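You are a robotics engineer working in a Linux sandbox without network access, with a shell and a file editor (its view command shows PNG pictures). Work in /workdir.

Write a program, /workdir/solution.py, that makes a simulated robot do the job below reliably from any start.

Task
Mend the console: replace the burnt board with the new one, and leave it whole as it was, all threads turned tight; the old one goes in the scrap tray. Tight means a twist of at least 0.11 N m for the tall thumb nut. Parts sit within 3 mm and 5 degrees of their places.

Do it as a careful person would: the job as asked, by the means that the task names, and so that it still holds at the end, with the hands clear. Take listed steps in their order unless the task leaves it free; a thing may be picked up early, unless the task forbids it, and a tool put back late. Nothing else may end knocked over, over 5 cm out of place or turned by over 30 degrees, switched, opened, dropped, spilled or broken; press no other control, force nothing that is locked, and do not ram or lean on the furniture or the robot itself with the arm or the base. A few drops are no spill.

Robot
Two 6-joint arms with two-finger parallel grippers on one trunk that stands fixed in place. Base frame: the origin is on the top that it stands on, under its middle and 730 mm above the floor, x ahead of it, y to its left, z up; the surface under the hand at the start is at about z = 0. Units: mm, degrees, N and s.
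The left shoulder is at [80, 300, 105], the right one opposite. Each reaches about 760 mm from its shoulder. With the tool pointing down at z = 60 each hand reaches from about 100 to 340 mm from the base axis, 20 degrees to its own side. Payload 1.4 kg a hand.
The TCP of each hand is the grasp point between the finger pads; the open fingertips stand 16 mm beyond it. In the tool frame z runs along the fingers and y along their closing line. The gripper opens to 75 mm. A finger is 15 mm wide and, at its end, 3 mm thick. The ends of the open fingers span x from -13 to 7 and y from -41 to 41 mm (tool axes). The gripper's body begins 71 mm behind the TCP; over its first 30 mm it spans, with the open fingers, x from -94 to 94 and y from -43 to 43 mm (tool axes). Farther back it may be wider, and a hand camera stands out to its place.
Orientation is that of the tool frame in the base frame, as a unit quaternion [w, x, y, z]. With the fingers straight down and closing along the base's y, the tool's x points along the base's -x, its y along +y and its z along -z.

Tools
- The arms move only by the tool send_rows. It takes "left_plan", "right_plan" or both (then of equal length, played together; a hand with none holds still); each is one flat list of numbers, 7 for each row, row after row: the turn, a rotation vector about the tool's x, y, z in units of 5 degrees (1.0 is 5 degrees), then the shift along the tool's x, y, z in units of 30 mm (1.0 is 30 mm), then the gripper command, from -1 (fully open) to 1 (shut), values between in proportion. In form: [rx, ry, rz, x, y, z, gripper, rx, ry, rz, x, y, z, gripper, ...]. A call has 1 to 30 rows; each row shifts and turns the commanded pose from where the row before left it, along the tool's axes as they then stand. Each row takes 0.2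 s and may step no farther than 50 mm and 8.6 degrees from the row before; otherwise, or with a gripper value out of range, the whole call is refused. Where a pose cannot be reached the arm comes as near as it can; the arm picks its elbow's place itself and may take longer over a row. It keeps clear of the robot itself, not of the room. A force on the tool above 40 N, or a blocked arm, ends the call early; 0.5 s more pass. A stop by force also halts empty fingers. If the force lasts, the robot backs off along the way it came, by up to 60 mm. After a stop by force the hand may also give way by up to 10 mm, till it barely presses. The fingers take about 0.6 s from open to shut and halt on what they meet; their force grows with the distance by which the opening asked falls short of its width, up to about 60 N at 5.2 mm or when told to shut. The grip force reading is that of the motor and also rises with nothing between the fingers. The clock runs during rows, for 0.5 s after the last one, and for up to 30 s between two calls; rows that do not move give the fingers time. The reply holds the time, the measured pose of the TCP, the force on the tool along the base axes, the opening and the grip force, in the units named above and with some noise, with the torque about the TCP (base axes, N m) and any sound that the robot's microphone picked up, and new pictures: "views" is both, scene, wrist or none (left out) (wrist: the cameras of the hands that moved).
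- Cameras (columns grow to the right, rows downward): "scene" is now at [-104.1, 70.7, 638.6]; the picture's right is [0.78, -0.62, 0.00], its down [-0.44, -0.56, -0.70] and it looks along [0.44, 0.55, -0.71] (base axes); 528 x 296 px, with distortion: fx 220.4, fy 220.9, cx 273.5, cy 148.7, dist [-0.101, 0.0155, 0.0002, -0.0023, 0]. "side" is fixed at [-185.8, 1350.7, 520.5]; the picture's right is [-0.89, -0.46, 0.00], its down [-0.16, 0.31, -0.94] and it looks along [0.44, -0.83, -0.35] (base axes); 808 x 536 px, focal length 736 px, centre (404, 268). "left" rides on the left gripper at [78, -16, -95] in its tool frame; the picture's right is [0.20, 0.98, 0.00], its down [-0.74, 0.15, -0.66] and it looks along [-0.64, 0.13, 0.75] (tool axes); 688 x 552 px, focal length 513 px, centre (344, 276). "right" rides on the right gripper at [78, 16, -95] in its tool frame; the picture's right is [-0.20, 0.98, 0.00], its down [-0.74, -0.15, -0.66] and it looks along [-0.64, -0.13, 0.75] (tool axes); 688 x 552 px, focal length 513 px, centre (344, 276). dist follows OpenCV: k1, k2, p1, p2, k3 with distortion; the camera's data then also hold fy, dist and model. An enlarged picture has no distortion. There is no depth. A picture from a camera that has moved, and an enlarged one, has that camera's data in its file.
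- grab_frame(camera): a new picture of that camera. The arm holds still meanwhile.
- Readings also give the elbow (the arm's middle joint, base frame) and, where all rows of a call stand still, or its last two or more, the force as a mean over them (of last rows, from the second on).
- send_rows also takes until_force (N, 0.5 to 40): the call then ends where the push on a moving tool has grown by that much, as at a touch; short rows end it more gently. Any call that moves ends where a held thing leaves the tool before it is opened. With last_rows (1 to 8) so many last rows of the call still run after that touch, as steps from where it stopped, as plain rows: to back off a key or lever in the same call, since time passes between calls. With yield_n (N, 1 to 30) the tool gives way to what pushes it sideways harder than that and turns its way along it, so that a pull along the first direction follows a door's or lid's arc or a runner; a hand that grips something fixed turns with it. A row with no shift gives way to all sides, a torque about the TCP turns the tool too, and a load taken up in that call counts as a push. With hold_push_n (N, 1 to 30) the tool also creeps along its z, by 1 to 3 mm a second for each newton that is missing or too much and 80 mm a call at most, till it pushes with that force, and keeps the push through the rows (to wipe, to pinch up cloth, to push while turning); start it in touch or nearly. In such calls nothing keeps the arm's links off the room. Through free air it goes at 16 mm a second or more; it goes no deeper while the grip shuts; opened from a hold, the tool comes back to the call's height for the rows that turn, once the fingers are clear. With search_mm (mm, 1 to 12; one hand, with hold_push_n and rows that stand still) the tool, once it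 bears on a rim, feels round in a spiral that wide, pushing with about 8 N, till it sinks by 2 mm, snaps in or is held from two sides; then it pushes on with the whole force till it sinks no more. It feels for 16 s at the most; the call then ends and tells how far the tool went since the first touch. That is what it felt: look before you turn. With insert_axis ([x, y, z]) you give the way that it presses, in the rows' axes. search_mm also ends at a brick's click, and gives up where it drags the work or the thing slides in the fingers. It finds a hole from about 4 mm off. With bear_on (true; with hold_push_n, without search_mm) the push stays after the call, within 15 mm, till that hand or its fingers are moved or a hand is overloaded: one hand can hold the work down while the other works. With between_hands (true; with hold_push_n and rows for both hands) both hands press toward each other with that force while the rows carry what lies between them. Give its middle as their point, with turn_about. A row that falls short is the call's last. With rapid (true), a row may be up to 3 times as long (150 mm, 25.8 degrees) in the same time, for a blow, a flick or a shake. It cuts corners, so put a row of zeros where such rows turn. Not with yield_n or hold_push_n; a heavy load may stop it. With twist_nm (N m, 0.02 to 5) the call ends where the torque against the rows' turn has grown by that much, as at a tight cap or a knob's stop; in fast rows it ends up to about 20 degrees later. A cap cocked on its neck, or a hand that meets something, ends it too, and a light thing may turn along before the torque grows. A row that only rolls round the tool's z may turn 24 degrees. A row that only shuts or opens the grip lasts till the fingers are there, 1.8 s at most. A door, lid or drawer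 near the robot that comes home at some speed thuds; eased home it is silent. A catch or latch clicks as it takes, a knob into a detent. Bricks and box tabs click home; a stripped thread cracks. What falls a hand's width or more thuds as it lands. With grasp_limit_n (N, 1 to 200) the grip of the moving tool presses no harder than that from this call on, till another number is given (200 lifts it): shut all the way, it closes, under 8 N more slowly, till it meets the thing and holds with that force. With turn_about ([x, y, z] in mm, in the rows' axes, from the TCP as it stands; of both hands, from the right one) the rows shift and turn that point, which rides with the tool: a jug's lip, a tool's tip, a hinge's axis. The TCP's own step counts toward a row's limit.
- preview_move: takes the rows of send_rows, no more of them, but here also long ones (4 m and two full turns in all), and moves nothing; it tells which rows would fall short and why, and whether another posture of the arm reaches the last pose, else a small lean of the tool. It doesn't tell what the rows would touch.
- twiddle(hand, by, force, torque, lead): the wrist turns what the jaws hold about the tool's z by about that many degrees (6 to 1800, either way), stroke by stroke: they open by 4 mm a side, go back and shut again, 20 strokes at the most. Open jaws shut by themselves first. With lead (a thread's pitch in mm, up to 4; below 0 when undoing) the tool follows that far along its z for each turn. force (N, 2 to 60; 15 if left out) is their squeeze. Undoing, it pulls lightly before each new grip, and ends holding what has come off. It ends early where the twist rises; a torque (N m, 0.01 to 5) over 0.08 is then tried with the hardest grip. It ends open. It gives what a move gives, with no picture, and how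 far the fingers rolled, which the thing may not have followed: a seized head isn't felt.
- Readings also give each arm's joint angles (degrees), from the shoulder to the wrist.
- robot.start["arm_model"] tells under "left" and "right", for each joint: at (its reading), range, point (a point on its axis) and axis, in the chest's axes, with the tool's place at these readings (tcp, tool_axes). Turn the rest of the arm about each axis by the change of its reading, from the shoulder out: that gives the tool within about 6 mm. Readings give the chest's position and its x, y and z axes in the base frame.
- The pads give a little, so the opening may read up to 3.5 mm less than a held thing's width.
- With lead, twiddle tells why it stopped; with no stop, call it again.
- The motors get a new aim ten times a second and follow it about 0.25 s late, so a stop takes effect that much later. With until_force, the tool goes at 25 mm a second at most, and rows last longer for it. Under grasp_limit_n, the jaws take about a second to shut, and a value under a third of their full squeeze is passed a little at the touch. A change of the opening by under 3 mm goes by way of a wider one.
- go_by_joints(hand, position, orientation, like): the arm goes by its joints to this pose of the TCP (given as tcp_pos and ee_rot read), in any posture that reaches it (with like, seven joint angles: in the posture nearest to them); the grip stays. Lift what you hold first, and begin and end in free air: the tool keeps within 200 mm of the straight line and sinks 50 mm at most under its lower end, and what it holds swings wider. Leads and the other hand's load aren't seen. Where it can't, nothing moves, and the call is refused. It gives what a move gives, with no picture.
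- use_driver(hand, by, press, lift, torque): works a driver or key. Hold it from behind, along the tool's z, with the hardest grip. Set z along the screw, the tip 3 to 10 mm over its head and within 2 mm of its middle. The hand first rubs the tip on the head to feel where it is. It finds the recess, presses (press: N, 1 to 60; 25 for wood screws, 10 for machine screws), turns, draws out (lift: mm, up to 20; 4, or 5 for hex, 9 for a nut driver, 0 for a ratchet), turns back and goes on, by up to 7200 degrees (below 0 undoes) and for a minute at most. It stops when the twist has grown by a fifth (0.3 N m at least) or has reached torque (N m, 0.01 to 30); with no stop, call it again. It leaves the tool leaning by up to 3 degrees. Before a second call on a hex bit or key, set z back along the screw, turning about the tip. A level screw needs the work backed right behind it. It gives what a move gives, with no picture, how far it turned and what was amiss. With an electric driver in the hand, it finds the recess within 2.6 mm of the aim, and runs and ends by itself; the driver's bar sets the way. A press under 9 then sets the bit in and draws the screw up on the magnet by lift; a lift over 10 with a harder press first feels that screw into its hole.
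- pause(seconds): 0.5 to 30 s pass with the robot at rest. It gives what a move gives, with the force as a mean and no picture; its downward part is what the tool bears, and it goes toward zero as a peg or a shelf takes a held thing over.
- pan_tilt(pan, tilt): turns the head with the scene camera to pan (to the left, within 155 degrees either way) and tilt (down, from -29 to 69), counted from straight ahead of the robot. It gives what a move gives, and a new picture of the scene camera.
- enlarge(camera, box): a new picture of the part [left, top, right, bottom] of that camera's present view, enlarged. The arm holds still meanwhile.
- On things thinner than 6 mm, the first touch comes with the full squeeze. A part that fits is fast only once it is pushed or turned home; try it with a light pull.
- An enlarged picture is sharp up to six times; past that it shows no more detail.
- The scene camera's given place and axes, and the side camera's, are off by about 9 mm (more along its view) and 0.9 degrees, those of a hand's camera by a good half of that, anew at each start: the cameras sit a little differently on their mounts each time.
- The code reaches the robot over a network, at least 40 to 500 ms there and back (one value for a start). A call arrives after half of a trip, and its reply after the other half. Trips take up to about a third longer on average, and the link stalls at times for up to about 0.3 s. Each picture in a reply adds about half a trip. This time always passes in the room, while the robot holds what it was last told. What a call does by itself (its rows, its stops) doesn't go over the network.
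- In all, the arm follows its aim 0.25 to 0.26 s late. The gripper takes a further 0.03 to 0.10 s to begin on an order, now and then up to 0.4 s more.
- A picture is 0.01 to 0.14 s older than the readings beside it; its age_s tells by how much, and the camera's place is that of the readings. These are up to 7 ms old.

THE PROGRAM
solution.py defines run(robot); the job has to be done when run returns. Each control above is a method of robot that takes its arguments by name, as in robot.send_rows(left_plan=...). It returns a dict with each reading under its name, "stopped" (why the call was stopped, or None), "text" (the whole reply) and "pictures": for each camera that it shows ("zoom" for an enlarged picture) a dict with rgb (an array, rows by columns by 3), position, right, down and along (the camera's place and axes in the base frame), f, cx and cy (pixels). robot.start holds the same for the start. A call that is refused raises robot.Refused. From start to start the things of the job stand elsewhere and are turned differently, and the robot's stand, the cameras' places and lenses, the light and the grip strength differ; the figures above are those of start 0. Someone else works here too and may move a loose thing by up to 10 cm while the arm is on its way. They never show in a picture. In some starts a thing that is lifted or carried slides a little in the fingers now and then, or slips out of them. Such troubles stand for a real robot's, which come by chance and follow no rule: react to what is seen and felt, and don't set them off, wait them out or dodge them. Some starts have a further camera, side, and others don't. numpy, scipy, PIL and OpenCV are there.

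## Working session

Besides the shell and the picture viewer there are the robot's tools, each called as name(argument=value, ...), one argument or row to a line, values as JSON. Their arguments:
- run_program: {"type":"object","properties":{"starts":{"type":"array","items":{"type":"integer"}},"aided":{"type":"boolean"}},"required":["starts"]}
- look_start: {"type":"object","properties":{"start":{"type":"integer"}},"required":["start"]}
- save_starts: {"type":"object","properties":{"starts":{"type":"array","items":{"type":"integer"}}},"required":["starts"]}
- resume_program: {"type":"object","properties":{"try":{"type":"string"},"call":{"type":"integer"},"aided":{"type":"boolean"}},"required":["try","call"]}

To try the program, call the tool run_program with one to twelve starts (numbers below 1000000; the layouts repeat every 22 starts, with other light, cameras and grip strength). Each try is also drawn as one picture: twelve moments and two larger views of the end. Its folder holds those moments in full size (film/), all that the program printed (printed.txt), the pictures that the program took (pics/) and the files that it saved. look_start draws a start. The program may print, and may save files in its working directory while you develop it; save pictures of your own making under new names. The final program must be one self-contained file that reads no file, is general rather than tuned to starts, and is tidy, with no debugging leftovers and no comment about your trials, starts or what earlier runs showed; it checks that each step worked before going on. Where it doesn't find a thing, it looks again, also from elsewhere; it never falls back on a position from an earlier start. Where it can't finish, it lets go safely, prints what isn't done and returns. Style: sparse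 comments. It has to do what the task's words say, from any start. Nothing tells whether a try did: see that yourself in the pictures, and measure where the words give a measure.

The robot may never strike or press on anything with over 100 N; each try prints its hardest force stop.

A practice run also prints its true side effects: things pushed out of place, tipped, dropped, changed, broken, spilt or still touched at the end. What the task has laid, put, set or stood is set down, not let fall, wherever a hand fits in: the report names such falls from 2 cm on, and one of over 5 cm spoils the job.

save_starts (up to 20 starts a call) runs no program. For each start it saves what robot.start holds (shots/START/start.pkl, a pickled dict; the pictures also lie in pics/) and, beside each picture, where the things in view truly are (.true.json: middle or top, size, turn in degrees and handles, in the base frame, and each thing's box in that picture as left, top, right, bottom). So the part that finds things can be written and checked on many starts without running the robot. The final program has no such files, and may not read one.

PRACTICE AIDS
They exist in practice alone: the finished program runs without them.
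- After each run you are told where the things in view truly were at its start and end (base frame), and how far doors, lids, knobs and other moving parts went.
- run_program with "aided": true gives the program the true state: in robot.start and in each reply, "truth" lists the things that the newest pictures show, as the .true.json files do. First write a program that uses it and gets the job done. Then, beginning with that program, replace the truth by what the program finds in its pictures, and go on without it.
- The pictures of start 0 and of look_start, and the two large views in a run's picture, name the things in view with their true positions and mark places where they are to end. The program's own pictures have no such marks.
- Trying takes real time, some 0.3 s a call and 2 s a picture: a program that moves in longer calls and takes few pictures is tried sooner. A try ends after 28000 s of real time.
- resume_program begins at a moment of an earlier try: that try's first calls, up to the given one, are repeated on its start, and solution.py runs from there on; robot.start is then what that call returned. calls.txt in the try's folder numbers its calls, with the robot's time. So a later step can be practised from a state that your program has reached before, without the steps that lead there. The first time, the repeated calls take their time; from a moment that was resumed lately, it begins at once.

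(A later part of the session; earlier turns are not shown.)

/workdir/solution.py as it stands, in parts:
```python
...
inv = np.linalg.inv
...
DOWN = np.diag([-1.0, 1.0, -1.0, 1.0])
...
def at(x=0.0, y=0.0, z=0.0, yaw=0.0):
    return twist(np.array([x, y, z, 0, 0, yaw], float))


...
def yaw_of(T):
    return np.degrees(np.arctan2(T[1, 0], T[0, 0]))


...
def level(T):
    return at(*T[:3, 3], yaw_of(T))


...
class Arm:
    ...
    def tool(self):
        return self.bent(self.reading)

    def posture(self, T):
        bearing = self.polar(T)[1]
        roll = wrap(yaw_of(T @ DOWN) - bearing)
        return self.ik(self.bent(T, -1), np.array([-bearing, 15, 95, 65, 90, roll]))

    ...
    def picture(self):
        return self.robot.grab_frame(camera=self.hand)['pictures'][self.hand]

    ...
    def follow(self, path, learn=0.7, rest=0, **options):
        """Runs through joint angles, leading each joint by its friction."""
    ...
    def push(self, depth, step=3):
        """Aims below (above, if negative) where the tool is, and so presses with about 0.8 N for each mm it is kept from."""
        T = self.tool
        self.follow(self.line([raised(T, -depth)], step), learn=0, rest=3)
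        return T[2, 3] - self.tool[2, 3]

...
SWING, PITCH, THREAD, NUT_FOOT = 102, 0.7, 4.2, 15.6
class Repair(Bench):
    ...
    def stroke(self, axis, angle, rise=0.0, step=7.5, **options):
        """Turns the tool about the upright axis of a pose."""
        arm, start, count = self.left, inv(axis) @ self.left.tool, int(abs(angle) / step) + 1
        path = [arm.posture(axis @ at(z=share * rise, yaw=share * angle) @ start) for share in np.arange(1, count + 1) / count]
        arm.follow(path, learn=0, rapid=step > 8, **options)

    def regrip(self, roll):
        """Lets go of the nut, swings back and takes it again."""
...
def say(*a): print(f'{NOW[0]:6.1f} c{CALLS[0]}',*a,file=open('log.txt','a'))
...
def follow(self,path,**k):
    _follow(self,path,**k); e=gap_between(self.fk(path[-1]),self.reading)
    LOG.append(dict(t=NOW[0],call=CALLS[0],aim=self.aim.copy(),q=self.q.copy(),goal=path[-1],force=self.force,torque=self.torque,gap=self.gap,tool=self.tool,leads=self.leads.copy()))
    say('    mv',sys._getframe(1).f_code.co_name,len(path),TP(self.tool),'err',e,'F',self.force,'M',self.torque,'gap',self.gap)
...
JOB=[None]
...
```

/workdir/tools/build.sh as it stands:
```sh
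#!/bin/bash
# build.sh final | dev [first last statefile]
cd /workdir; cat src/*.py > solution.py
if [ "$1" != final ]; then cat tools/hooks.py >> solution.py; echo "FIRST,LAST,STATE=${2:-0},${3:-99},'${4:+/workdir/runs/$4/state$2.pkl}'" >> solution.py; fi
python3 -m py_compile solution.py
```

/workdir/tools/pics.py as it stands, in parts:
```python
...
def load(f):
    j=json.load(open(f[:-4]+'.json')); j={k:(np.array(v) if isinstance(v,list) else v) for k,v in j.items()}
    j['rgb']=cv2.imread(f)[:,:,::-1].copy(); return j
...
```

resume_program(
  try="017_start0",
  call=190,
  aided=true,
)

```text
start 0: the program ran to its end; ended at 621 s after 133 calls; force stops 0; side effects: console nut is still touched; picture: runs/018_start0/film.png
truly, at the start (base frame, mm): console base middle [401.0, 313.0, 21.0], turned -91.0 degrees; new board middle [389.0, 117.0, 14.0], turned -124.0 degrees; top shell middle [401.0, 313.0, 47.0], turned -91.0 degrees; game cartridge middle [425.0, 312.0, 57.0], turned -91.0 degrees; scrap tray top [267.0, 598.0, 10.0], turned -91.0 degrees; project mat middle [342.0, 361.0, 6.0], turned -91.0 degrees; orange t-shirt middle [436.0, -117.0, 32.0], its own corners (two of the hem, then the upper outer ends) [[440.0, -196.0, 1.0], [432.0, -124.0, 1.0], [534.0, -68.0, 1.0], [359.0, -172.0, 1.0]], the middle of its top edge [458.0, -33.0, 5.0], 20% lying open; console leaflet middle [625.0, 384.0, 133.0], turned -89.0 degrees; scrap tray middle [267.0, 598.0, 17.0], turned -91.0 degrees; project mat middle [395.0, 280.0, -247.0], turned -90.0 degrees
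truly, at the end (base frame, mm): console base middle [401.0, 313.0, 21.0], turned -91.0 degrees; new board middle [373.0, 351.0, 28.0], turned -91.0 degrees; tall thumb nut middle [373.0, 331.0, 33.0], turned 40.0 degrees; top shell middle [209.0, -104.0, 17.0], turned 0.0 degrees; game cartridge middle [240.0, 241.0, 45.0], turned -90.0 degrees; burnt board middle [267.0, 601.0, 18.0], turned -123.0 degrees; scrap tray top [267.0, 598.0, 10.0], turned -91.0 degrees; project mat middle [342.0, 361.0, 6.0], turned -91.0 degrees; orange t-shirt middle [436.0, -117.0, 32.0], its own corners (two of the hem, then the upper outer ends) [[440.0, -196.0, 1.0], [432.0, -124.0, 1.0], [534.0, -68.0, 1.0], [359.0, -172.0, 1.0]], the middle of its top edge [458.0, -33.0, 5.0], 20% lying open; console leaflet middle [625.0, 384.0, 133.0], turned -89.0 degrees; scrap tray middle [267.0, 598.0, 17.0], turned -91.0 degrees; project mat middle [395.0, 280.0, -247.0], turned -90.0 degrees
```

```bash
cd /workdir && grep -v "joints allow" runs/018_start0/log.txt | grep -v "mv settle\|mv regrip\|see console\|truth" | cut -c1-170 | head -120; grep truth runs/018_start0/log.txt | tail -9 | cut -c1-150
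```

```text
   0.0 c190 STEP 6 fit the new board
 366.9 c191     mv go 20 [385.5 123.   65.2  56.    0.9   0.1] err [-3.2  0.2  1.2 -0.1  0.9 -0.5] F [0.6 0.2 1.4] M -0.01 gap 50.2
 366.9 c192   fit#0 new board 0.78 [-4.9  2.5  1.  -0.  -0.3 -0.3]
 366.9 c192   see new board [ 388.3  110.1    7.  -123.9] 5.8 bend [-1.5  3.2]
 369.2 c193     mv go 3 [391.6 126.3  42.6  56.2   0.2  -0.2] err [-2.2  0.6 -1.4  0.2  0.2  0.1] F [ 0.9 -0.8  1.3] M 0.05 gap 40.1
 370.4 c195   fit#1 new board 0.77 [-2.1  1.4 -1.   0.   0.   0.7]
 370.4 c195   see new board [ 390.6  111.1    6.  -123.2] 2.6 bend [-1.6  3.2]
 372.9 c196     mv go 4 [396.1 126.1  28.8  56.8  -0.2  -0. ] err [ 0.3 -0.6 -0.2  0.  -0.2 -0. ] F [ 0.5 -0.2  0.7] M -0.01 gap 40.1
 374.9 c197    grip (0, 40) 19.1 [397.  125.7  27.5  57.   -0.4   0.1]
 376.0 c198     mv go 2 [398.3 125.7  36.3  57.3  -0.3  -0.1] err [ 1.3 -0.   0.8  0.2  0.1  0.3] F [ 0.4 -0.5 -1.9] M -0.03 gap 19.1
 377.3 c199     mv go 3 [397.8 125.6  47.6  57.1  -0.4   0.1] err [ 0.8 -0.1  0.1 -0.   0.   0.1] F [-0.7 -0.7 -2. ] M -0.01 gap 19.1
 380.5 c200     mv go 12 [364.8 373.7  71.7  89.7   0.7  -0.2] err [-2.9  0.8 -1.5  0.1  0.7  0.1] F [ 0.3 -0.6  1.3] M 0.05 gap 19.1
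 380.5 c201   fit#2 console 0.79 [-0.6 -1.6  0.  -0.1  0.3 -0. ]
 380.5 c202   fit#3 new board 0.57 [ 0.1  0.2  0.   2.2  2.  -0.5]
 380.5 c202   fit#4 console 0.80 [ 0.4 -0.8  0.2 -0.2 -0.   0.1]
 380.5 c202   WATCH off [-0.7 -0.7 28.5  1.8  1.8 -0.4] tip [-0.7 -0.9 27.9] inhand [   0.5    0.5   -0.6    3.     3.5 -179.5]
 384.4 c203     mv go 3 [365.7 374.   59.2  90.    2.5   1.5] err [-0.4  0.3 -1.2  0.4  0.3 -0.2] F [-3.  -1.7 -1. ] M 0.03 gap 19.1
 384.4 c204   fit#5 new board 0.67 [-0.2 -0.   0.3 -0.4  2.1  0. ]
 384.4 c204   fit#6 console 0.77 [-0.5  1.7 -1.7  0.3  0.2 -0.1]
 384.4 c204   WATCH off [-0.2 -2.2 18.4 -0.9  2.3 -0.1] tip [-0.2 -2.3 17.6] inhand [   1.2    0.4   -1.5    6.2    2.9 -179.5]
 387.0 c205     mv go 2 [368.5 376.1  51.5  90.    1.8   3.6] err [ 0.9  1.4 -1.2  0.3 -0.1 -0. ] F [ 0.6 -0.6  1.6] M 0.05 gap 19.1
 387.0 c206   fit#7 new board 0.70 [-0.  -0.   0.1 -0.1  0.2  0. ]
 387.0 c206   fit#8 console 0.71 [-0.7 -0.8 -0.9 -0.2  0.2  0.2]
 387.0 c206   WATCH off [-1.   1.7 12.   0.2  0.3 -0.2] tip [-1.   1.6 11.9] inhand [   1.2    0.4   -1.6    6.5    2.7 -179.5]
 389.7 c207     mv go 1 [367.  374.6  52.2  90.3   1.7   4.3] err [ 0.2 -0.6  1.2 -0.2 -0.   0.1] F [3.  0.6 0. ] M -0.03 gap 19.1
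 389.7 c208   fit#9 new board 0.71 [ 0.   0.  -0.   0.1  0.  -0. ]
 389.7 c208   fit#10 console 0.74 [ 0.3  1.2  1.4  0.3 -0.1 -0.1]
 389.7 c208   WATCH off [ 0.5 -0.9 11.6 -0.2 -0.1  0.2] tip [ 0.5 -0.8 11.7] inhand [   1.3    0.4   -1.6    6.5    2.8 -179.5]
 392.7 c209     mv go 1 [367.5 375.3  52.4  90.3   1.6   4.4] err [-0.3  0.2  0.2 -0.3 -0.2  0.2] F [ 2.1  0.1 -0.3] M 0.03 gap 19.1
 392.7 c210   fit#11 new board 0.70 [ 0.  -0.   0.1 -0.1 -0.   0. ]
 392.7 c210   fit#12 console 0.70 [ 0.   0.3  0.2  0.1 -0.1 -0. ]
 392.7 c210   WATCH off [-0.1 -0.4 11.9  0.1 -0.2  0.3] tip [-0.1 -0.4 11.9] inhand [   1.3    0.4   -1.6    6.5    2.7 -179.5]
 396.3 c211     mv go 4 [368.4 373.7  44.7  89.8   1.7   4.3] err [ 0.4 -1.4 -0.5 -0.2 -0.1 -0.2] F [-0.2  0.2  1.3] M 0.0 gap 19.1
 396.3 c212   fit#13 new board 0.70 [-0.   0.  -0.1  0.1 -0.1 -0. ]
 396.3 c212   fit#14 console 0.72 [ 1.5 -0.2 -1.6 -0.1  0.2 -0.3]
 396.3 c212   WATCH off [-0.   0.3  5.6  0.2 -0.5  0. ] tip [-0.   0.3  5.8] inhand [   1.2    0.4   -1.5    6.3    2.8 -179.5]
 400.5 c213     mv go 5 [368.5 373.1  40.2  90.    1.6   4.5] err [ 0.3 -0.4  4.9 -0.5 -0.2  0.1] F [-0.3  1.   6.8] M 0.01 gap 19.1
 400.5 c214   fit#15 new board 0.69 [-0.1 -0.  -0.1 -0.   0.   0. ]
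 400.5 c214   fit#16 console 0.81 [ 0.3  0.4 -0.6 -0.1  0.1  0.1]
 400.5 c214   WATCH off [ 0.1  0.1  1.5  0.2 -0.5  0.1] tip [0.1 0.2 1.7] inhand [   1.1    0.4   -1.5    6.4    2.8 -179.5]
 404.5 c216    grip (36,) 36.1 [368.3 373.6  41.6  90.1   1.5   4.6]
 406.1 c217     mv go 4 [369.7 373.7  72.7  90.1   0.7   4.4] err [ 1.4  0.1  1.1  0.2 -0.7  0. ] F [ 0.4 -0.6 -1. ] M -0.01 gap 36.1
 406.1 c217 STEP 7 start the nut
 409.2 c218     mv go 12 [420.5 500.1  78.1  29.6  -0.9  -0. ] err [-0.1 -0.8  8.  -0.  -0.9  0.4] F [1.  0.5 1.1] M 0.03 gap 50.2
 409.2 c219   fit#17 thumb nut 0.76 [-1.1  1.5 -0.5 -0.   0.   1. ]
 409.2 c219   see thumb nut [419.9 499.2   5.1 120.2] 2.1 bend [-2.3  3.4]
 411.7 c220     mv go 4 [419.9 498.   46.8  29.9   0.1  -0. ] err [ 0.  -1.2 -1.8  0.   0.1 -0.1] F [-1.3 -0.3  0.9] M -0.02 gap 37.8
 411.7 c221   fit#18 thumb nut 0.82 [-1.7  0.  -1.2  0.   0.  -0.5]
 411.7 c221   see thumb nut [420.7 497.7   3.9 119.7] 1.8 bend [-2.3  3.4]
 414.3 c222     mv go 4 [420.8 498.2  32.8  29.7   0.    0.2] err [ 0.1  0.5 -0.6 -0.2  0.   0.1] F [-0.2  0.7  1. ] M 0.06 gap 37.8
 416.2 c223    grip (0, 30) 17.8 [420.7 497.4  30.6  29.2   0.    0.3]
 417.4 c224     mv go 2 [421.6 497.9  39.   29.1  -0.1   0.4] err [ 0.9  0.5  0.4 -0.1 -0.1 -0.1] F [-1.9 -0.8 -2. ] M 0.05 gap 17.8
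 418.7 c225     mv go 3 [420.4 497.4  47.6  29.2   0.2   0.4] err [-0.3  0.  -3.  -0.1  0.2  0. ] F [-0.6 -0.2 -2.4] M 0.0 gap 17.8
 422.6 c226     mv go 16 [368.2 335.4  76.  108.    1.2   0.5] err [-3.7 -0.9 -0.9 -0.3  1.3 -0.6] F [ 0.5 -0.5  0.1] M -0.05 gap 17.8
 422.6 c227   fit#19 console 0.76 [ 3.8 -2.5  3.3 -0.6 -0.5 -0.3]
 422.6 c228   fit#20 thumb nut NONE
 422.6 c228   fit#21 console 0.77 [ 0.2 -1.  -0.  -0.3 -0.1 -0.1]
 422.6 c228   WATCH off [ 0.7 -2.7 24.6 -0.3 -0.3 -0.2] tip [ 0.7 -2.8 24.7] inhand [  0.3  -0.   -0.6   0.1  -0.1 -90.2]
 426.1 c229     mv go 3 [370.  333.4  67.5 108.6  -0.1   0. ] err [ 0.5  0.2  0.1  0.1 -0.1  0.4] F [-0.6  0.4  1.5] M 0.0 gap 17.8
 426.1 c230   fit#22 thumb nut NONE
 426.1 c230   fit#23 console 0.77 [-1.1  4.1  0.3  0.6  0.1  0.5]
 426.1 c230   WATCH off [ 3.  -0.6 16.1 -0.2 -0.5 -0.1] tip [ 3.  -0.6 16.3] inhand [  0.3  -0.   -0.6   0.1  -0.1 -90.2]
 428.6 c231     mv go 2 [372.9 333.9  62.9 108.7  -0.   -0.1] err [0.1 0.1 0.5 0.2 0.  0. ] F [0.4 1.  1.3] M -0.02 gap 17.8
 428.6 c232   fit#24 thumb nut NONE
 428.6 c232   fit#25 console 0.74 [-0.3  0.2 -0.1  0.2 -0.   0.1]
 428.6 c232   WATCH off [-0.   0.1 11.7 -0.3 -0.2 -0. ] tip [-0.   0.  11.7] inhand [  0.3  -0.   -0.6   0.1  -0.1 -90.2]
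 432.6 c233     mv go 5 [373.5 335.3  54.1 108.9  -0.2   0. ] err [ 0.8  1.2 -0.1  0.1 -0.1  0.1] F [0.2 0.2 1.1] M 0.02 gap 17.8
 432.6 c234   fit#26 thumb nut 0.66 [ 0.4 -0.6  2.1  0.1 -0.8 -0. ]
 432.6 c234   fit#27 console 0.76 [-2.1  0.6  0.2 -0.   0.1  0.2]
 432.6 c234   WATCH off [ 0.4  0.1  4.7  0.2 -0.7 -0.1] tip [0.4 0.  5. ] inhand [ -0.4   0.   -2.7  -0.6  -0.7 -90.2]
 432.6 c234 STEP 8 screw
 435.6 c235     mv push 2 [373.4 335.7  51.9 108.9  -0.1   0.1] err [-0.1  0.4  1.8  0.1  0.1  0. ] F [-0.2  0.7  4.2] M 0.02 gap 17.8
 442.4 c236     mv stroke 28 [373.5 332.8  54.5 -93.   -0.9   0.7] err [ 1.  -3.5  6.6 -1.  -1.1  2. ] F [ 0.7 -1.   5.6] M 0.03 gap 17.8
 444.3 c237     mv push 3 [372.5 332.2  55.4 -94.5  -0.5   0.8] err [-1.  -0.6 -5.1 -0.   0.4 -1.5] F [-2.   1.  -9.5] M -0.01 gap 17.8
 446.8 c239    grip (38,) 37.8 [373.3 332.5  54.4 -94.4  -0.7   1. ]
 447.9 c240     mv go 2 [375.  332.3  62.7 -94.5  -0.9   0.8] err [ 1.7 -0.2  0.3  0.2 -0.2 -0.1] F [ 0.1 -1.  -2. ] M 0.01 gap 37.8
 451.3 c242   fit#28 console 0.76 [-0.2 -1.2  0.9  0.1  0.3 -0.9]
 453.4 c243     mv go 2 [372.7 336.4  56.4 108.5  -0.    0.1] err [ 0.3  0.3 -0.3 -0.1 -0.  -0.1] F [ 3.2  0.2 -0.7] M -0.04 gap 37.8
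 455.3 c244    grip (0, 30) 18.9 [373.2 336.7  56.1 108.6  -0.2  -0.1]
 457.0 c245     mv push 2 [373.1 336.7  54.7 108.6  -0.1   0. ] err [-0.1  0.   2.6 -0.1  0.1 -0. ] F [0.6 0.1 5.8] M -0.07 gap 18.9
 464.9 c247     mv stroke 28 [373.7 332.2  57.4 -93.4  -1.    1. ] err [ 0.5 -4.2  6.7 -1.2 -1.2  1.8] F [ 0.8 -0.3  6. ] M 0.04 gap 18.9
 466.9 c248     mv push 3 [372.5 331.7  58.3 -95.   -0.6   1.1] err [-1.2 -0.5 -5.1 -0.   0.4 -1.5] F [ -1.6   0.9 -10.1] M -0.03 gap 18.9
 469.3 c250    grip (38,) 38.0 [373.1 331.5  57.7 -95.   -0.8   1.2]
 470.4 c251     mv go 2 [374.3 331.4  66.  -94.9  -1.1   1.2] err [ 1.2 -0.1  0.3 -0.  -0.3  0.1] F [-0.2 -0.3 -1.8] M -0.03 gap 38.0
 474.0 c253   fit#29 console 0.80 [-0.5  0.8 -0.1  0.   0.   0.9]
 476.2 c254     mv go 2 [372.9 336.2  56.7 108.7  -0.5   0. ] err [ 0.1  0.   0.5 -0.  -0.5  0.1] F [ 1.4 -0.4  0.1] M -0.02 gap 38.0
 478.3 c255    grip (0, 30) 17.8 [373.2 336.3  54.9 108.9  -0.2  -0. ]
 480.1 c256     mv push 2 [373.2 336.5  54.6 108.9  -0.2  -0. ] err [-0.   0.2  3.7 -0.  -0.  -0. ] F [0.3 0.2 7.4] M -0.01 gap 17.8
 487.8 c258     mv stroke 28 [373.2 332.6  57.  -93.5  -0.2   0.9] err [-0.2 -4.1  6.4 -1.1 -0.5  1.6] F [ 0.2 -2.5  6.2] M 0.04 gap 17.8
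 490.3 c260    grip (38,) 37.8 [372.9 332.1  57.  -94.2  -0.2   1. ]
 491.4 c261     mv go 1 [374.3 331.8  66.  -94.1  -0.3   1. ] err [ 1.4 -0.3  1.  -0.  -0.2  0.1] F [ 0.1  0.4 -2.1] M -0.04 gap 37.8
 494.8 c263   fit#30 console 0.75 [ 0.4 -1.  -0.1 -0.2 -0.1 -0.6]
 497.2 c264     mv go 3 [372.6 336.   55.5 108.6   0.1   0.1] err [ 0.4 -0.2 -0.3 -0.1  0.1  0. ] F [0.2 0.1 1.3] M -0.03 gap 37.8
 499.1 c265    grip (0, 30) 18.9 [373.3 335.4  54.6 108.9  -0.    0.2]
 500.9 c266     mv push 2 [373.4 335.2  54.2 108.9  -0.    0.2] err [ 0.1 -0.2  3.6 -0.  -0.  -0. ] F [-0.9  0.1  5.4] M -0.03 gap 18.9
 509.0 c268     mv stroke 28 [373.3 332.7  57.1 -93.3  -0.7   0.5] err [ 0.  -3.   6.9 -0.8 -0.8  1.7] F [ 2.7 -0.6  5.1] M 0.05 gap 18.9
 511.4 c270    grip (38,) 37.8 [372.8 332.8  57.2 -94.2  -0.7   0.7]
 512.5 c271     mv go 2 [373.8 332.4  66.  -94.2  -1.    0.6] err [ 1.  -0.4  0.8  0.1 -0.2 -0. ] F [ 0.3 -0.1 -1.7] M -0.02 gap 37.8
 515.9 c273   fit#31 console 0.77 [ 0.8  0.1  0.   0.1 -0.2 -0.2]
 518.0 c274     mv go 2 [372.8 336.   57.  108.5   0.1   0. ] err [ 0.5  0.3  1.7 -0.   0.1 -0. ] F [1.7 0.4 0.2] M -0.02 gap 37.8
 520.1 c275    grip (0, 30) 17.8 [373.4 335.7  56.1 108.7  -0.3   0.1]
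 521.9 c276     mv push 2 [373.3 335.8  54.8 108.7  -0.2   0.2] err [-0.1  0.1  2.7 -0.2  0.1 -0. ] F [0.3 0.4 5.5] M -0.02 gap 17.8
 529.9 c278     mv stroke 28 [373.5 332.2  57.3 -94.2  -0.9   0.3] err [ 0.  -3.   6.5 -0.7 -1.   1. ] F [ 0.9 -1.3  6.5] M 0.04 gap 17.8
 532.3 c280    grip (38,) 37.8 [373.5 331.8  57.6 -94.7  -0.7   0.4]
 533.5 c281     mv go 2 [375.5 331.7  66.8 -94.7  -0.9   0.4] err [ 2.  -0.1  1.2 -0.  -0.2 -0. ] F [-0.3  0.  -1.4] M -0.02 gap 37.8
 536.8 c283   fit#32 console 0.76 [-0.1 -0.1  0.   0.1  0.1  0.1]
 538.9 c284     mv go 2 [371.3 335.3  54.1 108.5   0.   -0.1] err [-0.8 -0.4 -0.8  0.1  0.  -0. ] F [2.1 0.4 0.5] M -0.04 gap 37.8
 541.1 c285    grip (0, 30) 18.9 [373.  336.1  53.8 108.7  -0.5  -0.2]
 542.8 c286     mv push 2 [373.2 336.2  52.6 108.7  -0.4  -0.1] err [ 0.2  0.1  2.8 -0.1  0.1 -0. ] F [0.  0.1 6. ] M 0.01 gap 18.9
 549.7 c287     mv stroke 28 [373.8 332.1  55.2 -93.8  -0.1   0.8] err [ 0.2 -4.2  6.6 -1.  -0.6  1.4] F [-0.2 -0.1  5.8] M 0.04 gap 18.9
 552.1 c289    grip (38,) 38.0 [373.7 331.6  55.4 -94.5  -0.    0.9]
 553.3 c290     mv go 2 [376.4 332.1  64.7 -94.4  -0.3   1. ] err [ 2.7  0.5  1.3 -0.1 -0.2  0.1] F [ 0.   0.2 -1.4] M -0.03 gap 38.0
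 556.6 c292   fit#33 console 0.80 [-0.4 -0.3 -0.2 -0.1  0.2 -0.1]
 558.6 c293     mv go 2 [372.9 335.6  54.5 108.6   0.1  -0. ] err [ 1.  -0.3  0.  -0.   0.1  0. ] F [0.1 0.1 0.5] M -0.02 gap 38.0
 560.6 c294    grip (0, 30) 17.8 [373.3 335.5  52.5 108.7  -0.1  -0. ]
 562.3 c295     mv push 2 [373.4 335.6  52.4 108.7  -0.2   0. ] err [ 0.1  0.1  3.9 -0.1 -0.1 -0. ] F [0.2 0.4 7.5] M -0.01 gap 17.8
 570.2 c297     mv stroke 28 [373.8 333.2  55.2 -93.5  -0.7   0.6] err [ 0.4 -3.5  6.8 -0.9 -0.9  1.7] F [ 1.8 -0.9  5.7] M 0.04 gap 17.8
 572.6 c299    grip (38,) 37.8 [373.1 332.6  55.3 -94.2  -0.8   0.7]
 573.7 c300     mv go 1 [374.7 332.9  64.  -94.2  -0.8   0.7] err [1.6 0.3 0.7 0.  0.  0. ] F [-0.3 -0.1 -1.2] M -0.01 gap 37.8
 577.1 c302   fit#34 console 0.77 [-0.2  1.1  0.7  0.2 -0.   0.1]
 451.3 c242       truth base[401.0, 313.0, 21.0]-91 board[373.0, 351.0, 28.0]-91 nut[373.0, 331.0, 36.0]-139 board[267.0, 601.0, 18.0]-123
 474.0 c253       truth base[400.0, 312.0, 21.0]-91 board[373.0, 351.0, 28.0]-91 nut[373.0, 331.0, 36.0]18 board[267.0, 601.0, 18.0]-123
 494.8 c263       truth base[400.0, 312.0, 21.0]-91 board[373.0, 351.0, 28.0]-91 nut[373.0, 331.0, 36.0]175 board[267.0, 601.0, 18.0]-123
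 515.9 c273       truth base[400.0, 313.0, 21.0]-91 board[373.0, 351.0, 28.0]-91 nut[373.0, 331.0, 35.0]-28 board[267.0, 601.0, 18.0]-123
 536.8 c283       truth base[400.0, 313.0, 21.0]-91 board[373.0, 351.0, 28.0]-91 nut[373.0, 331.0, 35.0]129 board[267.0, 601.0, 18.0]-123
 556.6 c292       truth base[400.0, 313.0, 21.0]-91 board[373.0, 351.0, 28.0]-91 nut[373.0, 331.0, 34.0]-74 board[267.0, 601.0, 18.0]-123
 577.1 c302       truth base[400.0, 313.0, 21.0]-91 board[373.0, 351.0, 28.0]-91 nut[373.0, 331.0, 34.0]84 board[267.0, 601.0, 18.0]-123
 597.7 c312       truth base[401.0, 313.0, 21.0]-91 board[373.0, 351.0, 28.0]-91 nut[373.0, 331.0, 34.0]-118 board[267.0, 601.0, 18.0]-123
 617.2 c321       truth base[401.0, 313.0, 21.0]-91 board[373.0, 351.0, 28.0]-91 nut[373.0, 331.0, 33.0]40 board[267.0, 601.0, 18.0]-123
```

```bash
cd /workdir; tools/build.sh dev 9 99 018_start0; python3 -c "
import pickle
print(pickle.load(open(f'/workdir/runs/018_start0/state9.pkl','rb'))[3])"; tail -2 runs/018_start0/calls.txt
cat >> solution.py <<'E'
def exp(self):
    arm,nut=self.left,self.nut
    arm.push(3)
    self.stroke(level(arm.tool @ arm.in_hand), -2 * SWING, -3)
    self.regrip(SWING)
    axis=level(arm.tool @ arm.in_hand); start=inv(axis)@arm.tool; hit=0; a=0
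    while a<200:
        a+=10 if not hit else 2
        arm.follow([arm.posture(axis@at(z=-3*a/200-2,yaw=-a)@start)],learn=0,rest=2)
        lag=arm.q[5]-arm.aim[5]
        if lag>1.3 or arm.torque>.11: hit+=1
        say('EXP',a,round(lag,2),arm.torque,arm.gap,round(yaw_of(arm.tool@DOWN),1))
        if hit: arm.picture()
        if hit>25: break
Repair.steps=lambda self:(JOB.__setitem__(0,self),[('exp',lambda:exp(self))])[1]
E
```

```text
323
322 619.3 s send_rows
323 621.2 s send_rows
```

resume_program(
  try="018_start0",
  call=323,
  aided=true,
)

```text
start 0: the program ran to its end; ended at 754 s after 125 calls; force stops 0; side effects: console nut is still touched; picture: runs/019_start0/film.png
truly, at the start (base frame, mm): console base middle [401.0, 313.0, 21.0], turned -91.0 degrees; new board middle [389.0, 117.0, 14.0], turned -124.0 degrees; top shell middle [401.0, 313.0, 47.0], turned -91.0 degrees; game cartridge middle [425.0, 312.0, 57.0], turned -91.0 degrees; scrap tray top [267.0, 598.0, 10.0], turned -91.0 degrees; project mat middle [342.0, 361.0, 6.0], turned -91.0 degrees; orange t-shirt middle [436.0, -117.0, 32.0], its own corners (two of the hem, then the upper outer ends) [[440.0, -196.0, 1.0], [432.0, -124.0, 1.0], [534.0, -68.0, 1.0], [359.0, -172.0, 1.0]], the middle of its top edge [458.0, -33.0, 5.0], 20% lying open; console leaflet middle [625.0, 384.0, 133.0], turned -89.0 degrees; scrap tray middle [267.0, 598.0, 17.0], turned -91.0 degrees; project mat middle [395.0, 280.0, -247.0], turned -90.0 degrees
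truly, at the end (base frame, mm): console base middle [401.0, 313.0, 21.0], turned -91.0 degrees; new board middle [373.0, 352.0, 28.0], turned -91.0 degrees; tall thumb nut middle [373.0, 332.0, 33.0], turned 30.0 degrees; top shell middle [209.0, -104.0, 17.0], turned 0.0 degrees; game cartridge middle [240.0, 242.0, 45.0], turned -90.0 degrees; burnt board middle [268.0, 601.0, 18.0], turned -123.0 degrees; scrap tray top [267.0, 598.0, 10.0], turned -91.0 degrees; project mat middle [342.0, 362.0, 6.0], turned -91.0 degrees; orange t-shirt middle [436.0, -117.0, 32.0], its own corners (two of the hem, then the upper outer ends) [[440.0, -196.0, 1.0], [432.0, -124.0, 1.0], [534.0, -68.0, 1.0], [359.0, -172.0, 1.0]], the middle of its top edge [458.0, -33.0, 5.0], 20% lying open; console leaflet middle [625.0, 384.0, 133.0], turned -89.0 degrees; scrap tray middle [267.0, 598.0, 17.0], turned -91.0 degrees; project mat middle [395.0, 280.0, -247.0], turned -90.0 degrees
```

```bash
cd /workdir && grep "EXP\|truth\|!" runs/019_start0/log.txt | grep -v "joints allow" | sed 's/board\[[^ ]* [^ ]* [^ ]*//g' | cut -c1-120 | paste -sd' \n' | cut -c1-200
```

```text
 637.6 c331       truth base[401.0, 313.0, 21.0]-91  nut[373.0, 331.0, 33.0]-162   646.6 c337 EXP 10 1.14 0.06 17.8 99.2
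 648.1 c338 EXP 20 1.03 0.07 17.8 89.1  649.6 c339 EXP 30 1.14 0.07 17.8 79.2
 651.2 c340 EXP 40 1.06 0.03 17.8 69.1  652.7 c341 EXP 50 1.23 0.02 17.8 59.2
 654.2 c342 EXP 60 1.28 0.03 17.8 49.4  655.8 c343 EXP 70 1.41 0.03 17.8 39.4
 655.8 c344       truth base[401.0, 313.0, 21.0]-91  nut[373.0, 331.0, 33.0]129   657.6 c345 EXP 72 1.01 0.06 17.8 37.1
 657.6 c346       truth base[401.0, 313.0, 21.0]-91  nut[373.0, 331.0, 33.0]126   659.5 c347 EXP 74 0.97 0.06 17.8 35.1
 659.5 c348       truth base[401.0, 313.0, 21.0]-91  nut[373.0, 331.0, 33.0]124   661.4 c349 EXP 76 1.04 0.07 17.8 33.2
 661.4 c350       truth base[401.0, 313.0, 21.0]-91  nut[373.0, 331.0, 33.0]122   663.2 c351 EXP 78 0.93 0.03 17.8 31.0
 663.2 c352       truth base[401.0, 313.0, 21.0]-91  nut[373.0, 331.0, 33.0]120   665.1 c353 EXP 80 1.36 0.06 17.8 29.3
 665.1 c354       truth base[401.0, 313.0, 21.0]-91  nut[373.0, 331.0, 33.0]119   667.0 c355 EXP 82 1.12 0.06 17.8 27.2
 667.0 c356       truth base[401.0, 313.0, 21.0]-91  nut[373.0, 331.0, 33.0]117   668.9 c357 EXP 84 1.17 0.05 17.8 25.2
 668.9 c358       truth base[401.0, 313.0, 21.0]-91  nut[373.0, 331.0, 33.0]115   670.7 c359 EXP 86 1.05 0.02 17.8 23.1
 670.7 c360       truth base[401.0, 313.0, 21.0]-91  nut[373.0, 331.0, 33.0]113   672.6 c361 EXP 88 1.22 0.02 17.8 21.4
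 672.6 c362       truth base[401.0, 313.0, 21.0]-91  nut[373.0, 331.0, 33.0]111   674.5 c363 EXP 90 1.28 0.05 17.8 19.4
 674.5 c364       truth base[401.0, 313.0, 21.0]-91  nut[373.0, 331.0, 33.0]109   676.4 c365 EXP 92 1.15 0.02 17.8 17.2
 676.4 c366       truth base[401.0, 313.0, 21.0]-91  nut[373.0, 331.0, 33.0]107   678.2 c367 EXP 94 1.09 0.01 17.8 15.2
 678.2 c368       truth base[401.0, 313.0, 21.0]-91  nut[373.0, 331.0, 33.0]105   680.1 c369 EXP 96 0.94 0.04 17.8 12.9
 680.1 c370       truth base[401.0, 313.0, 21.0]-91  nut[373.0, 331.0, 33.0]102   682.0 c371 EXP 98 1.26 0.02 17.8 11.4
 682.0 c372       truth base[401.0, 313.0, 21.0]-91  nut[373.0, 331.0, 33.0]101   683.9 c373 EXP 100 1.23 0.06 17.8 9.2
 683.9 c374       truth base[401.0, 313.0, 21.0]-91  nut[373.0, 331.0, 33.0]99   685.7 c375 EXP 102 1.24 0.07 17.8 7.2
 685.7 c376       truth base[401.0, 313.0, 21.0]-91  nut[373.0, 331.0, 33.0]97   687.6 c377 EXP 104 1.23 0.05 17.8 5.3
 687.6 c378       truth base[401.0, 313.0, 21.0]-91  nut[373.0, 331.0, 33.0]95   689.5 c379 EXP 106 1.16 0.04 17.8 3.2
 689.5 c380       truth base[401.0, 313.0, 21.0]-91  nut[373.0, 331.0, 33.0]93   691.3 c381 EXP 108 1.13 0.08 17.8 1.2
 691.3 c382       truth base[401.0, 313.0, 21.0]-91  nut[373.0, 331.0, 33.0]90   693.2 c383 EXP 110 1.08 0.02 17.8 -0.9
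 693.2 c384       truth base[401.0, 313.0, 21.0]-91  nut[373.0, 331.0, 33.0]88   695.1 c385 EXP 112 1.25 0.03 17.8 -2.6
 695.1 c386       truth base[401.0, 313.0, 21.0]-91  nut[373.0, 331.0, 33.0]87   697.0 c387 EXP 114 1.12 0.06 17.8 -4.8
 697.0 c388       truth base[401.0, 313.0, 21.0]-91  nut[373.0, 331.0, 33.0]84   698.8 c389 EXP 116 1.11 0.06 17.8 -6.9
 698.8 c390       truth base[401.0, 313.0, 21.0]-91  nut[373.0, 331.0, 33.0]82   700.7 c391 EXP 118 1.11 0.05 17.8 -8.8
 700.7 c392       truth base[401.0, 313.0, 21.0]-91  nut[373.0, 331.0, 33.0]80   702.6 c393 EXP 120 1.3 0.07 17.8 -10.7
 702.6 c394       truth base[401.0, 313.0, 21.0]-91  nut[373.0, 331.0, 33.0]79   704.4 c395 EXP 122 1.25 0.09 17.8 -12.6
 704.4 c396       truth base[401.0, 313.0, 21.0]-91  nut[373.0, 331.0, 33.0]77   706.3 c397 EXP 124 1.31 0.05 17.8 -14.6
 706.3 c398       truth base[401.0, 313.0, 21.0]-91  nut[373.0, 331.0, 33.0]75   708.2 c399 EXP 126 1.3 0.08 17.8 -16.7
 708.2 c400       truth base[401.0, 313.0, 21.0]-91  nut[373.0, 331.0, 33.0]73   710.1 c401 EXP 128 1.27 0.08 17.8 -18.6
 710.1 c402       truth base[401.0, 313.0, 21.0]-91  nut[373.0, 331.0, 33.0]71   711.9 c403 EXP 130 1.36 0.08 17.8 -20.6
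 711.9 c404       truth base[401.0, 313.0, 21.0]-91  nut[373.0, 331.0, 33.0]69   713.8 c405 EXP 132 1.5 0.1 17.8 -22.5
 713.8 c406       truth base[401.0, 313.0, 21.0]-91  nut[373.0, 331.0, 33.0]67   715.7 c407 EXP 134 1.31 0.09 17.8 -24.6
 715.7 c408       truth base[401.0, 313.0, 21.0]-91  nut[373.0, 331.0, 33.0]65   717.5 c409 EXP 136 1.6 0.09 17.8 -26.3
 717.5 c410       truth base[401.0, 313.0, 21.0]-91  nut[373.0, 331.0, 33.0]63   719.4 c411 EXP 138 1.53 0.09 17.8 -28.3
 719.4 c412       truth base[401.0, 313.0, 21.0]-91  nut[373.0, 331.0, 33.0]61   721.3 c413 EXP 140 1.78 0.12 17.8 -30.1
 721.3 c414       truth base[401.0, 313.0, 21.0]-91  nut[373.0, 331.0, 33.0]60   723.1 c415 EXP 142 1.45 0.12 17.8 -32.5
 723.1 c416       truth base[401.0, 313.0, 21.0]-91  nut[373.0, 331.0, 33.0]57   725.0 c417 EXP 144 1.8 0.12 17.8 -34.2
 725.0 c418       truth base[401.0, 313.0, 21.0]-91  nut[373.0, 331.0, 33.0]56   726.9 c419 EXP 146 1.77 0.15 17.8 -36.1
 726.9 c420       truth base[401.0, 313.0, 21.0]-91  nut[373.0, 331.0, 33.0]54   728.8 c421 EXP 148 1.8 0.15 17.8 -38.1
 728.8 c422       truth base[401.0, 313.0, 21.0]-91  nut[373.0, 331.0, 33.0]52   730.6 c423 EXP 150 1.64 0.13 17.8 -40.2
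 730.6 c424       truth base[401.0, 313.0, 21.0]-91  nut[373.0, 331.0, 33.0]50   732.5 c425 EXP 152 2.17 0.16 17.8 -41.7
 732.5 c426       truth base[401.0, 313.0, 21.0]-91  nut[373.0, 331.0, 33.0]49   734.4 c427 EXP 154 2.42 0.18 17.8 -43.6
 734.4 c428       truth base[401.0, 313.0, 21.0]-91  nut[373.0, 331.0, 33.0]47   736.3 c429 EXP 156 1.9 0.21 17.8 -46.0
 736.3 c430       truth base[401.0, 313.0, 21.0]-91  nut[373.0, 331.0, 33.0]45   738.1 c431 EXP 158 2.36 0.18 17.8 -47.5
 738.1 c432       truth base[401.0, 313.0, 21.0]-91  nut[373.0, 332.0, 33.0]43   740.0 c433 EXP 160 2.11 0.23 17.8 -49.8
 740.0 c434       truth base[401.0, 313.0, 21.0]-91  nut[373.0, 332.0, 33.0]41   741.9 c435 EXP 162 2.51 0.2 17.8 -51.3
 741.9 c436       truth base[401.0, 313.0, 21.0]-91  nut[373.0, 332.0, 33.0]40   743.8 c437 EXP 164 2.63 0.25 17.8 -53.4
 743.8 c438       truth base[401.0, 313.0, 21.0]-91  nut[373.0, 332.0, 33.0]38   745.6 c439 EXP 166 2.29 0.27 18.1 -55.6
 745.6 c440       truth base[401.0, 313.0, 21.0]-91  nut[373.0, 332.0, 33.0]37   747.5 c441 EXP 168 2.56 0.28 18.1 -57.2
 747.5 c442       truth base[401.0, 313.0, 21.0]-91  nut[373.0, 332.0, 33.0]35   749.4 c443 EXP 170 2.84 0.29 18.1 -58.9
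 749.4 c444       truth base[401.0, 313.0, 21.0]-91  nut[373.0, 332.0, 33.0]34   751.3 c445 EXP 172 2.65 0.3 18.1 -61.2
 751.3 c446       truth base[401.0, 313.0, 21.0]-91  nut[373.0, 332.0, 33.0]32   753.1 c447 EXP 174 3.02 0.34 18.1 -62.8
 753.1 c448       truth base[401.0, 313.0, 21.0]-91  nut[373.0, 332.0, 33.0]30 
```

```bash
cd /workdir && tools/build.sh dev 9 99 018_start0; cat >> solution.py <<'E'
def exp(self):
    arm,nut=self.left,self.nut
    arm.push(3)
    self.stroke(level(arm.tool @ arm.in_hand), -2 * SWING, -3)
    self.regrip(SWING)
    self.stroke(level(arm.tool @ arm.in_hand), -150, -3,rest=2)
    say('EXP',150,round(arm.q[5]-arm.aim[5],2),arm.torque,arm.gap)
    self.regrip(SWING)
    axis=level(arm.tool @ arm.in_hand); start=inv(axis)@arm.tool
    for a in range(6,150,6):
        arm.follow([arm.posture(axis@at(z=-3*a/200-2,yaw=-a)@start)],learn=0,rest=2)
        say('EXP',a,round(arm.q[5]-arm.aim[5],2),arm.torque,arm.gap,round(yaw_of(arm.tool@DOWN),1))
        arm.picture()
        if arm.heard: break
Repair.steps=lambda self:(JOB.__setitem__(0,self),[('exp',lambda:exp(self))])[1]
E
```

```text
(no output)
```

resume_program(
  try="018_start0",
  call=323,
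  aided=true,
)

```text
start 0: the program ran to its end; ended at 703 s after 66 calls; force stops 0; side effects: console nut is still touched; picture: runs/020_start0/film.png
truly, at the start (base frame, mm): console base middle [401.0, 313.0, 21.0], turned -91.0 degrees; new board middle [389.0, 117.0, 14.0], turned -124.0 degrees; top shell middle [401.0, 313.0, 47.0], turned -91.0 degrees; game cartridge middle [425.0, 312.0, 57.0], turned -91.0 degrees; scrap tray top [267.0, 598.0, 10.0], turned -91.0 degrees; project mat middle [342.0, 361.0, 6.0], turned -91.0 degrees; orange t-shirt middle [436.0, -117.0, 32.0], its own corners (two of the hem, then the upper outer ends) [[440.0, -196.0, 1.0], [432.0, -124.0, 1.0], [534.0, -68.0, 1.0], [359.0, -172.0, 1.0]], the middle of its top edge [458.0, -33.0, 5.0], 20% lying open; console leaflet middle [625.0, 384.0, 133.0], turned -89.0 degrees; scrap tray middle [267.0, 598.0, 17.0], turned -91.0 degrees; project mat middle [395.0, 280.0, -247.0], turned -90.0 degrees
truly, at the end (base frame, mm): console base middle [401.0, 313.0, 21.0], turned -91.0 degrees; new board middle [373.0, 351.0, 28.0], turned -91.0 degrees; tall thumb nut middle [373.0, 331.0, 33.0], turned 15.0 degrees; top shell middle [209.0, -104.0, 17.0], turned 0.0 degrees; game cartridge middle [240.0, 241.0, 45.0], turned -90.0 degrees; burnt board middle [267.0, 601.0, 18.0], turned -123.0 degrees; scrap tray top [267.0, 598.0, 10.0], turned -91.0 degrees; project mat middle [342.0, 361.0, 6.0], turned -91.0 degrees; orange t-shirt middle [436.0, -117.0, 32.0], its own corners (two of the hem, then the upper outer ends) [[440.0, -196.0, 1.0], [432.0, -124.0, 1.0], [534.0, -68.0, 1.0], [359.0, -172.0, 1.0]], the middle of its top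 edge [458.0, -33.0, 5.0], 20% lying open; console leaflet middle [625.0, 384.0, 133.0], turned -89.0 degrees; scrap tray middle [267.0, 598.0, 17.0], turned -91.0 degrees; project mat middle [395.0, 280.0, -247.0], turned -90.0 degrees
```

```bash
cd /workdir && grep "EXP\|truth\|!" runs/020_start0/log.txt | grep -v "joints allow" | sed 's/board\[[^ ]* [^ ]* [^ ]*//g' | cut -c1-120 | paste -sd' \n' | cut -c1-200
```

```text
 637.5 c331       truth base[401.0, 313.0, 21.0]-91  nut[373.0, 331.0, 33.0]-162   647.4 c334 EXP 150 1.99 0.15 17.8
 653.8 c339       truth base[401.0, 313.0, 21.0]-91  nut[373.0, 331.0, 33.0]49   659.8 c342 EXP 6 0.84 0.05 18.3 102.4
 659.8 c343       truth base[401.0, 313.0, 21.0]-91  nut[373.0, 331.0, 33.0]49   661.7 c344 EXP 12 1.17 0.06 17.8 96.9
 661.7 c345       truth base[401.0, 313.0, 21.0]-91  nut[373.0, 331.0, 33.0]49   663.6 c346 EXP 18 1.82 0.19 17.8 91.5
 663.6 c347       truth base[401.0, 313.0, 21.0]-91  nut[373.0, 331.0, 33.0]46   665.5 c348 EXP 24 2.07 0.23 17.8 86.0
 665.5 c349       truth base[401.0, 313.0, 21.0]-91  nut[373.0, 331.0, 33.0]42   667.3 c350 EXP 30 2.48 0.23 17.8 80.4
 667.3 c351       truth base[401.0, 313.0, 21.0]-91  nut[373.0, 331.0, 33.0]37   669.2 c352 EXP 36 2.42 0.3 17.8 74.4
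 669.2 c353       truth base[401.0, 313.0, 21.0]-91  nut[373.0, 331.0, 33.0]32   671.1 c354 EXP 42 2.87 0.38 17.8 68.8
 671.1 c355       truth base[401.0, 313.0, 21.0]-91  nut[373.0, 331.0, 33.0]27   673.0 c356 EXP 48 3.16 0.39 18.1 63.0
 673.0 c357       truth base[401.0, 313.0, 21.0]-91  nut[373.0, 331.0, 33.0]23   674.8 c358 EXP 54 3.09 0.38 18.5 57.0
 674.8 c359       truth base[401.0, 313.0, 21.0]-91  nut[373.0, 331.0, 33.0]22   676.7 c360 EXP 60 2.84 0.34 18.9 50.7
 676.7 c361       truth base[401.0, 313.0, 21.0]-91  nut[373.0, 331.0, 33.0]21   678.6 c362 EXP 66 2.74 0.33 18.9 44.6
 678.6 c363       truth base[401.0, 313.0, 21.0]-91  nut[373.0, 331.0, 33.0]20   680.5 c364 EXP 72 2.59 0.21 18.9 38.3
 680.5 c365       truth base[401.0, 313.0, 21.0]-91  nut[373.0, 331.0, 33.0]20   682.3 c366 EXP 78 1.95 0.11 18.7 31.6
 682.3 c367       truth base[401.0, 313.0, 21.0]-91  nut[373.0, 331.0, 33.0]19   684.2 c368 EXP 84 1.6 0.08 18.1 25.2
 684.2 c369       truth base[401.0, 313.0, 21.0]-91  nut[373.0, 331.0, 33.0]19   686.1 c370 EXP 90 2.11 0.2 17.8 19.7
 686.1 c371       truth base[401.0, 313.0, 21.0]-91  nut[373.0, 331.0, 33.0]19   688.0 c372 EXP 96 3.39 0.34 17.8 15.1
 688.0 c373       truth base[401.0, 313.0, 21.0]-91  nut[373.0, 331.0, 33.0]19   689.8 c374 EXP 102 3.52 0.35 18.5 9.2
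 689.8 c375       truth base[401.0, 313.0, 21.0]-91  nut[373.0, 331.0, 33.0]18   691.7 c376 EXP 108 3.25 0.35 18.7 2.9
 691.7 c377       truth base[401.0, 313.0, 21.0]-91  nut[373.0, 331.0, 33.0]17   693.6 c378 EXP 114 2.87 0.32 18.9 -3.5
 693.6 c379       truth base[401.0, 313.0, 21.0]-91  nut[373.0, 331.0, 33.0]16   695.5 c380 EXP 120 2.67 0.25 18.9 -9.7
 695.5 c381       truth base[401.0, 313.0, 21.0]-91  nut[373.0, 331.0, 33.0]16   697.4 c382 EXP 126 2.13 0.22 18.7 -16.3
 697.4 c383       truth base[401.0, 313.0, 21.0]-91  nut[373.0, 331.0, 33.0]15   699.2 c384 EXP 132 1.62 0.13 18.3 -22.8
 699.2 c385       truth base[401.0, 313.0, 21.0]-91  nut[373.0, 331.0, 33.0]15   701.1 c386 EXP 138 2.13 0.11 17.8 -28.4
 701.1 c387       truth base[401.0, 313.0, 21.0]-91  nut[373.0, 331.0, 33.0]15   703.0 c388 EXP 144 3.39 0.41 17.8 -33.1
 703.0 c389       truth base[401.0, 313.0, 21.0]-91  nut[373.0, 331.0, 33.0]15 
```

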